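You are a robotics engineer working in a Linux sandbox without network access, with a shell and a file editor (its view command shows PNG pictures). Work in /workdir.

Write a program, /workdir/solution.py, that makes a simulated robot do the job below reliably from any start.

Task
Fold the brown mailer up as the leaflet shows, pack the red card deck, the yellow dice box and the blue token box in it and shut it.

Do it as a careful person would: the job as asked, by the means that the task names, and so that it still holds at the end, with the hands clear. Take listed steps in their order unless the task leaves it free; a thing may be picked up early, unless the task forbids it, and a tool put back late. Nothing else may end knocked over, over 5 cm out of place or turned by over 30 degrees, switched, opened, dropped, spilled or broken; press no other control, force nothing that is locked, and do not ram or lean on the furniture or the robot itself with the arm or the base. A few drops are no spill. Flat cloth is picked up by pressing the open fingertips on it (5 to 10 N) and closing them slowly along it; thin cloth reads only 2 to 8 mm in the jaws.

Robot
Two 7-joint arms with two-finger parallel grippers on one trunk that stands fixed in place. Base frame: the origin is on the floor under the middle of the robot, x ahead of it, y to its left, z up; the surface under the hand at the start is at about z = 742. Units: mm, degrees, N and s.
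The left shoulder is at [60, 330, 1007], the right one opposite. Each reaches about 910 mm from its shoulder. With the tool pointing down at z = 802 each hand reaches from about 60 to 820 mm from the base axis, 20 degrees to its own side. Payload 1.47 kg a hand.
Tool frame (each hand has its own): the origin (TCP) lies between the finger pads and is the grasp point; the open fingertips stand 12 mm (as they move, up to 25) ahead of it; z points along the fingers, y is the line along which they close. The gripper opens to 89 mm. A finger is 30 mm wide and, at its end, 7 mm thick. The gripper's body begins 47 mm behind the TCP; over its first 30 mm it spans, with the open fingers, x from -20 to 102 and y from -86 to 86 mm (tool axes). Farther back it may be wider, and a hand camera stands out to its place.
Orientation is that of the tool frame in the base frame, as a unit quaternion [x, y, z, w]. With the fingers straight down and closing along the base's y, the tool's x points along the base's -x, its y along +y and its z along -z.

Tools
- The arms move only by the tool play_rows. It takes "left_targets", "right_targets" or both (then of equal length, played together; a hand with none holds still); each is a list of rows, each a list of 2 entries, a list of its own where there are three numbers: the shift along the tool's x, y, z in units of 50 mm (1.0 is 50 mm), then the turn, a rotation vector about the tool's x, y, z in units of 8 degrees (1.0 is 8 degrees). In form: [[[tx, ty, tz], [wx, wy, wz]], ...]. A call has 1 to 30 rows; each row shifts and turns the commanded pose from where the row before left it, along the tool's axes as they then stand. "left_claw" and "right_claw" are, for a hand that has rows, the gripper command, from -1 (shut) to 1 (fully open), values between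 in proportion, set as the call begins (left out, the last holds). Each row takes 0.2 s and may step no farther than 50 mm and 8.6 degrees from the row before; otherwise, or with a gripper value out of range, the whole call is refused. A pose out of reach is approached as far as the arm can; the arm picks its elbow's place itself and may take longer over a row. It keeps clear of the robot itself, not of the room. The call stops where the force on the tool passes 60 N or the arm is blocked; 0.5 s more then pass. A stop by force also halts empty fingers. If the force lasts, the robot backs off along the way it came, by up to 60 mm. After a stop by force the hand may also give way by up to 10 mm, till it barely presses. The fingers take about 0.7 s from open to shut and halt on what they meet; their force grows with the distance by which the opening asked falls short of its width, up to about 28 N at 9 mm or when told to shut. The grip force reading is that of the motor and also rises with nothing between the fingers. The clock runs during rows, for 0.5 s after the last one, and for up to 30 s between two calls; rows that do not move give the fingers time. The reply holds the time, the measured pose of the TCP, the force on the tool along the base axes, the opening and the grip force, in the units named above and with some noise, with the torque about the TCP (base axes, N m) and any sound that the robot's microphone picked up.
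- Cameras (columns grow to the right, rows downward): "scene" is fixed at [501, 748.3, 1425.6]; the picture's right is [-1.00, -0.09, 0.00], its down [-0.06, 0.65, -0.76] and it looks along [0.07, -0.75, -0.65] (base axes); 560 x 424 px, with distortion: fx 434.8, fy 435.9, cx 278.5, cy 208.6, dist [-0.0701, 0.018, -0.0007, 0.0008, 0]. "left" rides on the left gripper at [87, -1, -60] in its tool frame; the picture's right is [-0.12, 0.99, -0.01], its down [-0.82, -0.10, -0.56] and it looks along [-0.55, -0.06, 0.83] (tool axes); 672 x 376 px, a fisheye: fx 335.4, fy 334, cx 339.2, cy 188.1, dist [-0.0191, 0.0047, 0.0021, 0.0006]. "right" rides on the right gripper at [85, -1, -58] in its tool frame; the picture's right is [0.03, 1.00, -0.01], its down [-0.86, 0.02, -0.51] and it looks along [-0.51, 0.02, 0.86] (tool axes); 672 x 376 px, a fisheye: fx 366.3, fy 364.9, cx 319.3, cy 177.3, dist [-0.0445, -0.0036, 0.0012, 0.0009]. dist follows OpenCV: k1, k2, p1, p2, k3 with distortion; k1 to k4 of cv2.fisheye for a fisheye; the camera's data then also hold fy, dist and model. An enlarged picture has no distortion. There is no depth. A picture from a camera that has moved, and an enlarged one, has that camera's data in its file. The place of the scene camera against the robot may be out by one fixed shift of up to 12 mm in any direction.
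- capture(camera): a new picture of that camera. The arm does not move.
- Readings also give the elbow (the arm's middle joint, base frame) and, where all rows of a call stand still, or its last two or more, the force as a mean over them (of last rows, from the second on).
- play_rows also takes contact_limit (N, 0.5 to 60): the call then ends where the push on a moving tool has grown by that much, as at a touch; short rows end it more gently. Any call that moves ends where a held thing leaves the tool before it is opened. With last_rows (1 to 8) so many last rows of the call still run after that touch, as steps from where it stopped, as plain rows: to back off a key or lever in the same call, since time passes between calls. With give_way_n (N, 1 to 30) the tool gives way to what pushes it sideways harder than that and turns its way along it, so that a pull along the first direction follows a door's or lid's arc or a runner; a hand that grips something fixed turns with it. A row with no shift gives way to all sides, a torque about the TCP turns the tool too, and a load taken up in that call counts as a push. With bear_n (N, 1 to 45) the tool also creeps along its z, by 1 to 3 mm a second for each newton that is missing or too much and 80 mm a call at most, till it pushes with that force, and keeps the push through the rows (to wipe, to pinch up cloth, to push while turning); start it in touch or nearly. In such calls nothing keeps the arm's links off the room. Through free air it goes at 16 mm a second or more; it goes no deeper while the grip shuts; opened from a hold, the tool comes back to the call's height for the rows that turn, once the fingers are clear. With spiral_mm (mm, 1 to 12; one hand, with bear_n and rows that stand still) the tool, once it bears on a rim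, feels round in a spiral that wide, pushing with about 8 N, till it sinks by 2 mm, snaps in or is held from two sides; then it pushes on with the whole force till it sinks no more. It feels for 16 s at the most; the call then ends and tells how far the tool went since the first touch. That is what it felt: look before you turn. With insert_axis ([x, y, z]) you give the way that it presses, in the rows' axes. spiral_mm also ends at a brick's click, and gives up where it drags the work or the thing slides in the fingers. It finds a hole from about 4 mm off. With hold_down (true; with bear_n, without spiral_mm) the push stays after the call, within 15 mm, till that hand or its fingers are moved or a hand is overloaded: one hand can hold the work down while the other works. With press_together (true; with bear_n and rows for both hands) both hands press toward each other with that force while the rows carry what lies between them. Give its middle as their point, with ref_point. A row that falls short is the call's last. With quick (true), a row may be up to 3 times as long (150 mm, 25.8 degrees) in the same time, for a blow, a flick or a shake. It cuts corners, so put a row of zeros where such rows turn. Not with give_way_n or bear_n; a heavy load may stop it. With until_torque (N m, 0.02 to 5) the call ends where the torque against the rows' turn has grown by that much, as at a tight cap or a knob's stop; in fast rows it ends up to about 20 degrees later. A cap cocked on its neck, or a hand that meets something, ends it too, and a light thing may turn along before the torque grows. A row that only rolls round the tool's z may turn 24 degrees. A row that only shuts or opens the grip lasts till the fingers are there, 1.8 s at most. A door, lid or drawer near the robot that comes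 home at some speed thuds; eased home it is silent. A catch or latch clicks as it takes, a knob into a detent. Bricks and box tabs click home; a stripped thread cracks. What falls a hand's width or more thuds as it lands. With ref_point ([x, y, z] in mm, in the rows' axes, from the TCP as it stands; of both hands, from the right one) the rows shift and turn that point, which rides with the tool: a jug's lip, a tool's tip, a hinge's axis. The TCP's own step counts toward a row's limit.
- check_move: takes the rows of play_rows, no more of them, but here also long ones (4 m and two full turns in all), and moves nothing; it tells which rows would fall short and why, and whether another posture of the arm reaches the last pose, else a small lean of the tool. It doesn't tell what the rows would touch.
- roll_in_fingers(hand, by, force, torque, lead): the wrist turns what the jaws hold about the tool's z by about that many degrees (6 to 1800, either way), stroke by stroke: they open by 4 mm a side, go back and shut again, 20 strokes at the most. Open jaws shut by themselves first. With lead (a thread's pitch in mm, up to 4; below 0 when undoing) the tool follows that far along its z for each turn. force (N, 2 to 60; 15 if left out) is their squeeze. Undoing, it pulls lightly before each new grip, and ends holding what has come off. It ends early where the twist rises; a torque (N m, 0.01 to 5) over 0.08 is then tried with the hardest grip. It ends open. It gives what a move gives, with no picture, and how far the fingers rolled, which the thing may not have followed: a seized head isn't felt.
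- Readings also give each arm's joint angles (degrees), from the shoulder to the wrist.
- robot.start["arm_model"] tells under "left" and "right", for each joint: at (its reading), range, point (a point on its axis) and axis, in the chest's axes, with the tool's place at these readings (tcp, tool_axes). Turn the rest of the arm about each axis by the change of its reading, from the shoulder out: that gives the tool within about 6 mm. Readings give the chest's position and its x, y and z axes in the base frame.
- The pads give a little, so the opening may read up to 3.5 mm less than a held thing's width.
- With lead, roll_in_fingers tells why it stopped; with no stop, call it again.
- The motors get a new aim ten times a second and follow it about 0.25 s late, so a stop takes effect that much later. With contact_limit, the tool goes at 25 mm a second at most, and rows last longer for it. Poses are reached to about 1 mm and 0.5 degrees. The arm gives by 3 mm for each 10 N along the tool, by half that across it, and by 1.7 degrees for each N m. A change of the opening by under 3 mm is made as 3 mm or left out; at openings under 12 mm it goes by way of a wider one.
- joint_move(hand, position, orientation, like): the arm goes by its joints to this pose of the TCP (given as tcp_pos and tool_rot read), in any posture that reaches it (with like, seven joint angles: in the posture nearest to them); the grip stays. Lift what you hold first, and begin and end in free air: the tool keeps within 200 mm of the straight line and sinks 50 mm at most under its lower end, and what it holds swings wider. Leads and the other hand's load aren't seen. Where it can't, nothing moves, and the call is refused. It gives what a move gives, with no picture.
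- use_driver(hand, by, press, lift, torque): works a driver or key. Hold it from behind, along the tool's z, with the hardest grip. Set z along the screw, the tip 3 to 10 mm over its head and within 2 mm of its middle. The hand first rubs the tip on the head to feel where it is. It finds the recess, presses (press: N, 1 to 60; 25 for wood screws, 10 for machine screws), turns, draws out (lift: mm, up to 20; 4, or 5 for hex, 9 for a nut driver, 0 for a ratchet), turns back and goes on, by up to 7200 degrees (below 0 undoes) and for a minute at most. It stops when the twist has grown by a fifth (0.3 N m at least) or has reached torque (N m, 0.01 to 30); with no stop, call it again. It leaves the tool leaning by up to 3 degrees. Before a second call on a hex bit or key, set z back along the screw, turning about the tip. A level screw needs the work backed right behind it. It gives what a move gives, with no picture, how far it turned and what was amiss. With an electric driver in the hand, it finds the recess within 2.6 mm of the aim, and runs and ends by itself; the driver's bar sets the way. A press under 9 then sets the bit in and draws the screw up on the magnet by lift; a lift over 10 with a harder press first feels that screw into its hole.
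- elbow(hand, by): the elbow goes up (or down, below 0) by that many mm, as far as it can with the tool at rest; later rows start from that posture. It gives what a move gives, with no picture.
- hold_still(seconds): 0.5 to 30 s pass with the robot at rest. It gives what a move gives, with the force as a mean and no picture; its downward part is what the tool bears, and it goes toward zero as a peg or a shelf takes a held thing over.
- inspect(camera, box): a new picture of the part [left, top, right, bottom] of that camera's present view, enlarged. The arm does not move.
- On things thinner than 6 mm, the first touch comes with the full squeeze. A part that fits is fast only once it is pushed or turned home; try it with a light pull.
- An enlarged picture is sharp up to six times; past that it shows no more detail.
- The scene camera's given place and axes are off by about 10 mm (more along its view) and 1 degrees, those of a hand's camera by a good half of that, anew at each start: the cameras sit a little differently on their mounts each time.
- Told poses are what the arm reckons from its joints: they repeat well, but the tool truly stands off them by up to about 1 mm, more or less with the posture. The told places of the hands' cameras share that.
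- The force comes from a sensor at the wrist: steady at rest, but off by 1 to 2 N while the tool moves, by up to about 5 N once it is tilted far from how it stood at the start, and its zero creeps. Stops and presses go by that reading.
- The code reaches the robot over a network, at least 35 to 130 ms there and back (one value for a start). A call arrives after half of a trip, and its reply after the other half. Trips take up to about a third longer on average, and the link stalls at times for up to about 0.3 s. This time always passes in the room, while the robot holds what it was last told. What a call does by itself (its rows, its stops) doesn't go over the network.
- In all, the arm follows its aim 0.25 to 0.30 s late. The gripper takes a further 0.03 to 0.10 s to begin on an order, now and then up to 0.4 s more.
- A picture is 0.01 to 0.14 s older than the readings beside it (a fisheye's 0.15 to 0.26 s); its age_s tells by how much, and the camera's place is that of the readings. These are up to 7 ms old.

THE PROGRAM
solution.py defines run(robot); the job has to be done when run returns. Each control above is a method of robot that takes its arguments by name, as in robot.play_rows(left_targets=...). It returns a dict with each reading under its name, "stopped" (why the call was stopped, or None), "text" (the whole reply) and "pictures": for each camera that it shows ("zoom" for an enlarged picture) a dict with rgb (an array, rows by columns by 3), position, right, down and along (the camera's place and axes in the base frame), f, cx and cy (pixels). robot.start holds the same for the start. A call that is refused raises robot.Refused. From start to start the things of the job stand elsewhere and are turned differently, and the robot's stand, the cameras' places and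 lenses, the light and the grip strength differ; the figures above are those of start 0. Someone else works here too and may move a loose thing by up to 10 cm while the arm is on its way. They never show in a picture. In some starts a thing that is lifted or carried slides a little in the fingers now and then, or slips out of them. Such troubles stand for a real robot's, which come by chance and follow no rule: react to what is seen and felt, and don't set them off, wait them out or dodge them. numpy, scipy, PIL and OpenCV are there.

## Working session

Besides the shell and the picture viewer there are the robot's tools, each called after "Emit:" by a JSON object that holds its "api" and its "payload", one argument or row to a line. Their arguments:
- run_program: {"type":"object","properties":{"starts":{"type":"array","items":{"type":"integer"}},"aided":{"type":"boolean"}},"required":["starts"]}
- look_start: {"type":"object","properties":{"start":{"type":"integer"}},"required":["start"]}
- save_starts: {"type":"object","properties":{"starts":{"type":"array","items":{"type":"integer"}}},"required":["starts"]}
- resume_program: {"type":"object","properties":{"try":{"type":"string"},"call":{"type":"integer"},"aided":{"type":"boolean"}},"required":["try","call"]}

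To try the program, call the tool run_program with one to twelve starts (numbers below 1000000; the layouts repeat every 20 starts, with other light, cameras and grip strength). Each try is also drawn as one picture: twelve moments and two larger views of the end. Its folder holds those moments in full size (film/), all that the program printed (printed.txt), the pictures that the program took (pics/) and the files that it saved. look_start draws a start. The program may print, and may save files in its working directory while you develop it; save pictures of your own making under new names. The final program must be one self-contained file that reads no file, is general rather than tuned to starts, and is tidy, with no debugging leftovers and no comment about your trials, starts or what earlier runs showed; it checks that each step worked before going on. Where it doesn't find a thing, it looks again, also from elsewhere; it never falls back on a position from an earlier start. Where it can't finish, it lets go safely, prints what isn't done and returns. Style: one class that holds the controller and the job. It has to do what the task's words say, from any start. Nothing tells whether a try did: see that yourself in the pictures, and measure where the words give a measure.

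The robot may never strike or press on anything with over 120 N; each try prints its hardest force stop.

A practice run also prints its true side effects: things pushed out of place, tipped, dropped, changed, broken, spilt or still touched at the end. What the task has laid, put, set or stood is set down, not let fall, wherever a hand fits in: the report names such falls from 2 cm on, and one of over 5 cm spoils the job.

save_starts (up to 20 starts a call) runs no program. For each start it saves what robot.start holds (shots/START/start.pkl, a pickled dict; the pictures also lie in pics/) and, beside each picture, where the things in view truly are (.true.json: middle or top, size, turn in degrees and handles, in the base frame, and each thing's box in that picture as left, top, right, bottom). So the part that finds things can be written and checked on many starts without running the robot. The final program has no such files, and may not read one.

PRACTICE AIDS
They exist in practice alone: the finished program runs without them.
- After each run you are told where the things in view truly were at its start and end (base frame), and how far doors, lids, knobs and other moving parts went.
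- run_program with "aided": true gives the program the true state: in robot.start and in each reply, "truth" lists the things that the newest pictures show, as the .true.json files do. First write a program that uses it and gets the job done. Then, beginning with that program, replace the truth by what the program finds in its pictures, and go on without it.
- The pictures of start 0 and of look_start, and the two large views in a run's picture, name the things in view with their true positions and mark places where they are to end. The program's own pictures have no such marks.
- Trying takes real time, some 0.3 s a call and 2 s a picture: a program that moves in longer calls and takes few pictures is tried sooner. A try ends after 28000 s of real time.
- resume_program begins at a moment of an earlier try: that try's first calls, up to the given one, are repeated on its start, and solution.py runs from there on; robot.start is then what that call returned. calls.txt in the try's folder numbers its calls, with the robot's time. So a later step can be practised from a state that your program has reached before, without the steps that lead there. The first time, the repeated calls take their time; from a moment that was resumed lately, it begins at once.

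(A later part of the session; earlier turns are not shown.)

```bash
cd /workdir && ls && wc -l head.py ctl.py see.py job.py tail.py dev.py && cat build.py
```

```text
build.py
ctl.py
dev.py
e.py
ed.py
edges.pkl
head.py
job.py
kin.py
ld.py
m.png
mock.py
mont.py
old
pics
runs
see.py
shots
snap.py
solution.py
start0
t1.py
t4.py
t9.py
tail.py
tr.py
v
x1.py
xb.py
  152 head.py
  193 ctl.py
  289 see.py
  798 job.py
   55 tail.py
   54 dev.py
 1541 total
"""build.py [first last [run dir with stepN.pkl [lookNNN [state overrides]]]] | final"""
import sys,re,glob
def source(): return ''.join(open(f'/workdir/{f}.py').read() for f in('head','ctl','see','job','tail'))
if __name__=='__main__':
    a=sys.argv[1:]; s=source()
    if a==['final']: s=re.sub(r'(?m)^ *self\.rep(_\w+)?\(.*\n','',s)
    else:
        first,last=map(int,a[:2]) if a else (0,99)
        saved=None
        if first:
            import pickle
            d=pickle.load(open(f'runs/{a[2]}/'+(a[3] if len(a)>3 else f'step{first}')+'.pkl','rb')); d.pop('now',0); d.pop('truth',0)
            if len(a)>4: d['state'].update(eval(a[4]))
            saved=pickle.dumps(d)
        s+=f"FIRST,LAST,SAVED={first},{last},{saved!r}\n"+open('dev.py').read()
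    compile(s,'solution.py','exec'); open('solution.py','w').write(s); print('built',len(s.split('\n')))
```

```bash
cd /workdir && cat head.py ctl.py
```

```text
"""Folds the brown mailer as its leaflet shows, packs the three boxes in it and shuts it.

The mailer's frame has its origin on the table under the middle of the base panel, X toward the lid, Y to
the left. A hinged model of the blank, fitted to its outline in the pictures, tells where that frame is and
how far each crease stands folded.
"""
import re

import cv2
import numpy as np
from scipy.spatial.transform import Rotation as Rot

LEFT, RIGHT = 1, -1
NAME = {LEFT: 'left', RIGHT: 'right'}
END = {-1: 'front', 1: 'back'}
SIDE = ('outer wall', 'wall top', 'inner wall')
X, Y, Z = np.eye(3)
TIP = np.array([0.0, 0.0, 25.0])  # the shut fingertips in the tool frame
POSTURE = [-91, 50, 116, 133, -44, 76, 2]  # joints of either arm, elbow out, from which postures are sought
SHOULDER = np.array([60.0, 330.0, 1007.0])  # the left one
ELBOW_ROOM = 540.0  # how far to the right of robot and work the elbow may go
STRIDE = 56.0  # the opening with which the fingers straddle lid and tuck flap
PLACE = {'x': 15, 'y': 15, 'turn': 8}  # what a look leaves free, and how far it may be out
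MAILER = 'brown mailer'
# The things to pack, from the bottom of the stack up, with their rough sizes.
ITEMS = {'red card deck': (91, 58, 16), 'yellow dice box': (84, 36, 16), 'blue token box': (73, 50, 16)}
# Colours as (least hue, most hue, least strength, most strength) of the log colour ratios against grey.
COLOURS = {MAILER: (32, 74, 0.14, 0.6), 'red card deck': (-15, 27, 0.4, 3),
           'blue token box': (-155, -105, 0.3, 3), 'yellow dice box': (68, 95, 0.6, 3)}


def V(*a):
    return np.array(a, float)


def sin(deg):
    return np.sin(np.radians(deg))


def cos(deg):
    return np.cos(np.radians(deg))


def tan(deg):
    return np.tan(np.radians(deg))


def unit(v):
    return np.asarray(v, float) / np.maximum(np.linalg.norm(v, axis=-1, keepdims=True), 1e-9)


def turn(axis, deg):
    return cv2.Rodrigues(unit(axis) * np.radians(deg))[0]


def aim(z, x):
    """Tool axes with the fingers along z and the camera as near to x as that allows."""
    z = unit(z)
    x = unit(x - z * (x @ z))
    return np.column_stack([x, np.cross(z, x), z])


def lean(side, camera, out=0.0, near=0.0):
    """Fingers down, then the wrist leant out to the hand's side and toward the robot."""
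    return turn(Y, -near) @ turn(X, -side * out) @ aim(-Z, camera)


def span(a, b, step):
    """Even steps from a to b, both included."""
    return np.linspace(a, b, int(np.ceil(np.linalg.norm(np.subtract(b, a)) / step)) + 1)


def setback(opening):
    """How far the fingertips stand behind their shut place at this opening."""
    return 55.0 - np.sqrt(55.0 ** 2 - (opening / 2 - 9.0) ** 2)


def stand_off(normal, R):
    """How far the middle of the shut fingertips stays from the mid-plane of a card that they touch."""
    x, y, z = np.abs(normal @ R)
    return 1.5 + 9.5 * x + 5.5 * (np.hypot(x, z) - z) + 7 * y


def oblong(x0, x1, y0, y1):
    return V((x0, y0, 0), (x1, y0, 0), (x1, y1, 0), (x0, y1, 0))


def table_grid(height, pixel):
    """Points of a level plane in the base frame, as far as the work can lie."""
    return np.stack(np.meshgrid(np.arange(150, 1150, pixel), np.arange(-750, 750, pixel), [height], indexing='ij'), -1)[:, :, 0]


def gripper_balls(opening):
    """Balls (x, y, z, radius) that fill the gripper and its camera, in the tool frame."""
    g, tip = opening / 2, TIP[2] - setback(opening)
    rods = [((0, -25, -67, 20), (0, 25, -67, 20)), ((0, -15, -110, 36), (0, 15, -110, 36)),
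            ((0, 0, -135, 42), (0, 0, -265, 42)), ((87, 0, -62, 17), (35, 0, -110, 9))]
    for s in (1, -1):
        rods += [((x, s * (g + 3.5), tip - 3.5, 3.5), (x, s * (g + 6), tip - 38, 5)) for x in (-11, -4, 4, 11)]
        for x in (-7, 7):
            root, knuckle = (x, s * (g + 10), tip - 42, 8), (x, s * (g + 34), tip - 61, 9)
            rods += [(root, knuckle), (knuckle, (x, s * 42, -85, 12)), (root, (x, s * 20, -75, 8))]
    return np.vstack([span(a, b, 1.2 * a[3]) for a, b in rods])


def blank(L, W, H):
    """The panels of the flat blank: name -> (parent, point on the crease, way out from it, outline)."""
    panels = {}

    def add(name, parent, point, out, outline):
        """The outline is given as (distance out from the crease, place along it); half of it if mirrored."""
        if min(along for _, along in outline) > 0 and not name.endswith(('ear', 'wing')):
            outline = outline + [(d, -along) for d, along in reversed(outline)]
        across = np.abs(np.cross(Z, out))
        panels[name] = parent, point, out, np.array([point + d * out + along * across for d, along in outline])

    wall, lid, ear, wing = L / 2 - 3.3, L / 2 - 11.5, 0.455 * W, H - 9.7
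    add('base', None, V(W / 2, 0, 1.5), -X, [(0, L / 2), (W, L / 2)])  # it rocks up when the lid outweighs it
    add('front wall', 'base', V(-W / 2, 0, 1.5), -X, [(0, wall), (H - 0.8, wall)])
    add('back wall', 'base', V(W / 2, 0, 1.5), X, [(0, wall), (H, wall)])
    add('lid', 'back wall', V(W / 2 + H, 0, 1.5), X, [(0, lid), (W - 4.5, lid)])
    add('tuck flap', 'lid', V(1.5 * W + H - 4.5, 0, 1.5), X,
        [(0, lid - 4.8)] + [(H - 28 + 22 * sin(a), lid - 26.8 + 22 * cos(a)) for a in (0, 30, 60, 90)])
    for s, side in NAME.items():
        add(f'{side} outer wall', 'base', V(0, s * L / 2, 1.5), s * Y, [(0, W / 2 + 1.3), (H, W / 2 + 1.3)])
        add(f'{side} wall top', f'{side} outer wall', V(0, s * (L / 2 + H), 1.5), s * Y, [(0, W / 2 - 4), (6.7, W / 2 - 4)])
        add(f'{side} inner wall', f'{side} wall top', V(0, s * (L / 2 + H + 6.7), 1.5), s * Y,
            [(0, W / 2 - 4), (H - 2.7, W / 2 - 6.5)])
        add(f'{side} lid wing', 'lid', V(W / 2 + H, s * lid, 1.5), s * Y,
            [(f * wing, 3 + 0.42 * W * f ** 2.15) for f in (0, 0.3, 0.55, 0.8, 1)] + [(wing, 0.8 * W - 10), (0, W - 10.7)])
        for e, end in END.items():
            add(f'{side} {end} ear', f'{end} wall', V(e * W / 2, s * wall, 1.5), s * Y,
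                [(0, e * 1.5), (ear, e * 1.5), (ear, e * (H - 19)), (ear / 2, e * (H - 3.7)), (0, e * (H - 3))])
    return panels


def folded(state):
    """The corners and the inner normal of each panel, with the creases as the state has them."""
    moves, out = {None: (np.eye(3), np.zeros(3))}, {}
    for name, (parent, point, way, outline) in blank(state['L'], state['W'], state['H']).items():
        R, t = moves[parent]
        Q = R @ turn((way[1], -way[0], 0), state.get(name, 0.0))
        moves[name] = Q, R @ point + t - Q @ point
        out[name] = outline @ Q.T + moves[name][1], Q[:, 2]
    return out


def sample(image, uv):
    uv = np.asarray(uv, np.float32)
    return cv2.remap(image, uv.reshape(-1, uv.shape[-2], 2), None, cv2.INTER_LINEAR).reshape(uv.shape[:-1] + image.shape[2:])


class Job:
    """The controller of both arms, the sight of the work, and the steps of the job."""

    def __init__(self, robot):
        self.robot = robot
        self.now = robot.start
        self.arms = robot.start['arm_model']
        self.state = {'x': 0.0, 'y': 0.0, 'turn': 0.0, 'table': 742.0, 'L': 200.0, 'W': 116.0, 'H': 70.0}
        self.grey, self.aimed, self.packed = {}, {}, []
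        self.locked = ['base']  # the panels that cannot move any more
        self.edge, self.home = None, self.origin
        self.holder = None  # the hand that holds the front wall
        self.carrying = False
        self.sync(LEFT, RIGHT)

    L = property(lambda self: self.state['L'])
    W = property(lambda self: self.state['W'])
    H = property(lambda self: self.state['H'])
    table = property(lambda self: self.state['table'])
    walled = property(lambda self: all(f'{side} inner wall' in self.locked for side in NAME.values()))
    origin = property(lambda self: V(self.state['x'], self.state['y'], self.table))
    axes = property(lambda self: turn(Z, self.state['turn']))

    # ---- controller: poses are (place of the shut fingertips, tool axes) in the mailer's frame

    def call(self, control, **arguments):
        self.now = getattr(self.robot, control)(**arguments)

    def read(self, hand, what):
        return np.array(self.now[f'{NAME[hand]}_{what}'], float)

    def sync(self, *hands):
        for hand in hands:
            self.aimed[hand] = self.read(hand, 'tcp_pos'), Rot.from_quat(self.read(hand, 'tool_rot')).as_matrix()

    def local(self, p, R):
        return self.axes.T @ (p - self.origin), self.axes.T @ R

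    def world(self, p, R):
        """The TCP and the tool's axes in the base frame."""
        return self.origin + self.axes @ (p - R @ TIP), self.axes @ R

    def pose(self, hand):
        p, R = self.aimed[hand]
        return self.local(p + R @ TIP, R)

    def tip(self, hand):
        R = Rot.from_quat(self.read(hand, 'tool_rot')).as_matrix()
        return self.local(self.read(hand, 'tcp_pos') + R @ TIP, R)[0]

    def force(self, hand):
        mean = f'{NAME[hand]}_mean force' in self.now
        return self.axes.T @ self.read(hand, 'mean force' if mean else 'contact_force')

    def go(self, paths, claws=None, step=40.0, still=0, **options):
        """Play the hands through their waypoints together. True if they got to the end."""
        paths = {h: [p] if isinstance(p, tuple) else list(p) for h, p in paths.items()}
        last = {h: self.pose(h) for h in paths}
        dense = {h: [] for h in paths}
        for i in range(max(map(len, paths.values()))):
            goal = {h: path[min(i, len(path) - 1)] for h, path in paths.items()}
            spin = {h: Rot.from_matrix(last[h][1].T @ goal[h][1]).as_rotvec() for h in paths}
            n = int(np.ceil(max(max(np.linalg.norm(goal[h][0] - last[h][0]) / step,
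                                    np.degrees(np.linalg.norm(spin[h])) / 8.3, 0.1) for h in paths)))
            for h in paths:
                for f in np.arange(1, n + 1) / n:
                    R = last[h][1] @ Rot.from_rotvec(spin[h] * f).as_matrix()
                    dense[h].append(self.world(last[h][0] + (goal[h][0] - last[h][0]) * f, R))
            last = goal
        dense = {h: poses + poses[-1:] * still for h, poses in dense.items()}
        first = 0
        while first < max(map(len, dense.values())):
            call = dict(options)
            for h, poses in dense.items():
                rows = []
                for q, Q in poses[first:first + 30]:
                    p, R = self.aimed[h]
                    rows.append([(R.T @ (q - p) / 50).tolist(),
                                 (Rot.from_matrix(R.T @ Q).as_rotvec(degrees=True) / 8).tolist()])
                    self.aimed[h] = q, Q
                call[f'{NAME[h]}_targets'] = rows
                if claws and h in claws:
                    call[f'{NAME[h]}_claw'] = float(np.clip(claws[h] / 44.5 - 1, -1, 1))
            self.call('play_rows', **call)
            if self.now['stopped'] or 'out of reach' in self.now['text']:
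                self.sync(*paths)
                let_go = re.search(r'row (\d+).*left the tool', self.now['stopped'] or '')
                if self.carrying or not let_go:
                    return False
                first += int(let_go[1]) - 1
                return self.go({h: [self.local(p + R @ TIP, R) for p, R in poses[first:]]
                                for h, poses in dense.items()}, **options)
            first += 30
        return True

    def move(self, paths, claws=None, **options):
        """A move through free air, which has to get there."""
        if not self.go(paths, claws, still=1, **options):
            raise RuntimeError(f"a move fell short ({self.now['stopped'] or 'out of reach'})")
        self.sync(*paths)

    def shifted(self, hand, by):
        p, R = self.pose(hand)
        return p + by, R

    def grip(self, hand, opening):
        self.go({hand: self.pose(hand)}, {hand: opening})

    def wait(self, seconds):
        end = self.now['time'] + seconds
        while self.now['time'] < end - 0.2:
            self.call('hold_still', seconds=max(0.5, end - self.now['time']))

    def bear(self, hand, newtons, way=-Z):
        """Press and stay so while the other hand works."""
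        down = self.pose(hand)[1].T @ unit(way)
        self.go({hand: self.pose(hand)}, still=5, bear_n=newtons, hold_down=True, insert_axis=down.tolist())
        self.sync(hand)

    def skeleton(self, hand, joints):
        """The TCP, the tool's axes and each joint's point and axis at these joint angles (base frame)."""
        arm = self.arms[NAME[hand]]
        R, t, points, axes = np.eye(3), V(*self.now['chest position']), [], []
        for point, axis, angle in zip(arm['point'], arm['axis'], joints - V(*arm['at'])):
            points.append(R @ point + t)
            axes.append(R @ unit(axis))
            R = R @ turn(axis, angle)
            t = points[-1] - R @ point
        return R @ arm['tcp'] + t, R @ np.transpose(arm['tool_axes']), np.array(points), np.array(axes)

    def follow(self, hand, joints, pose, swivel=None):
        """The joints with which the arm gets to a pose, moving least or swinging its elbow out by an angle.

        Also how much room it keeps on the way: to its joints' ends, to a stretched or locked posture, to the side.
        """
        tcp, R = self.world(*pose)
        first, start = self.skeleton(hand, joints)[:2]
        spin, room = Rot.from_matrix(R @ start.T).as_rotvec(), []
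        low, high = np.transpose(self.arms[NAME[hand]]['range'])
        n = 15 if swivel is not None else int(max(np.linalg.norm(tcp - first) / 40, np.linalg.norm(spin) / 0.15)) + 1
        for f in np.minimum(np.arange(1, 1.6 * n + 1) / n, 1):
            p, Q, points, axes = self.skeleton(hand, joints)
            miss = np.r_[(first + f * (tcp - first) - p) / 300, cv2.Rodrigues(cv2.Rodrigues(f * spin)[0] @ start @ Q.T)[0][:, 0]]
            J = np.vstack([np.cross(axes, p - points).T / 300, axes.T])
            room.append(min(*(joints - low), *(high - joints), 150 * np.linalg.svd(J, compute_uv=False)[-1],
                            (points[3:5, 1].min() - min(self.home[1], 0) + ELBOW_ROOM) / 2))
            if swivel is not None:
                reach = unit(points[4] - points[1])
                out = hand * unit(np.cross(Z, reach))
                swing = cos(swivel) * out - sin(swivel) * hand * np.cross(reach, out)
                miss = np.r_[miss, -f * ((points[3] - points[1]) @ swing) / 400]
                J = np.vstack([J, np.cross(axes, points[3] - points) @ swing * (np.arange(7) < 3) / 400])
            joints = joints + np.degrees(J.T @ np.linalg.solve(J @ J.T + 2e-3 * np.eye(len(J)), miss))
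        return joints, (min(room) if swivel is None else room[-1]) - 1000 * np.abs(miss[:6]).max()

    def plan(self, hand, path, swivel=30):
        """The posture for a path's first pose from which the arm follows the rest best: (its merit, its joints)."""
        found = []
        for change in (0, 12, -12, 24, -24, 36, -40, -60):
            like, least = joints, _ = self.follow(hand, V(*POSTURE), path[0], swivel + change)
            for pose in path[1:]:
                joints, room = self.follow(hand, joints, pose)
                least = min(least, room)
            found.append((min(least, 15) - abs(change) / 10, like.tolist()))
            if least > 15:
                break
        return max(found)

    def travel(self, hand, pose, then=(), swivel=30):
        """Go by the joints through free air, into a posture that suits the poses to come."""
        like = self.plan(hand, [pose, *then], swivel)[1]
        if np.abs(like - self.read(hand, 'joint angles')).max() > 2:
            tcp, R = self.world(*pose)
            self.call('joint_move', hand=NAME[hand], position=tcp.tolist(), like=like,
                      orientation=Rot.from_matrix(R).as_quat().tolist())
            self.sync(hand)

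    def approach(self, hand, path, opening, then=(), swivel=30):
        """Travel to a path's first pose and move along the rest of it."""
        self.travel(hand, path[0], [*path[1:], *then], swivel)
        self.move({hand: path[1:]}, {hand: opening})

    def rest(self, *hands):
        for hand in sorted(hands, key=lambda h: -h * self.origin[1]):
            p, R = self.rest_pose(hand)
            if np.linalg.norm(self.tip(hand) - p) > 25 or np.abs(self.pose(hand)[1] - R).max() > 0.1:
                self.travel(hand, (p, R))

    def rest_pose(self, hand):
        """Where the hand waits, with its camera overlooking the work."""
        p = V(np.clip(self.origin[0] - 90, 410, 520), np.clip(self.origin[1] + hand * 210, -350, 350), self.table + 320)
        return self.local(p, aim(-Z, -X - hand * 0.25 * Y))
```

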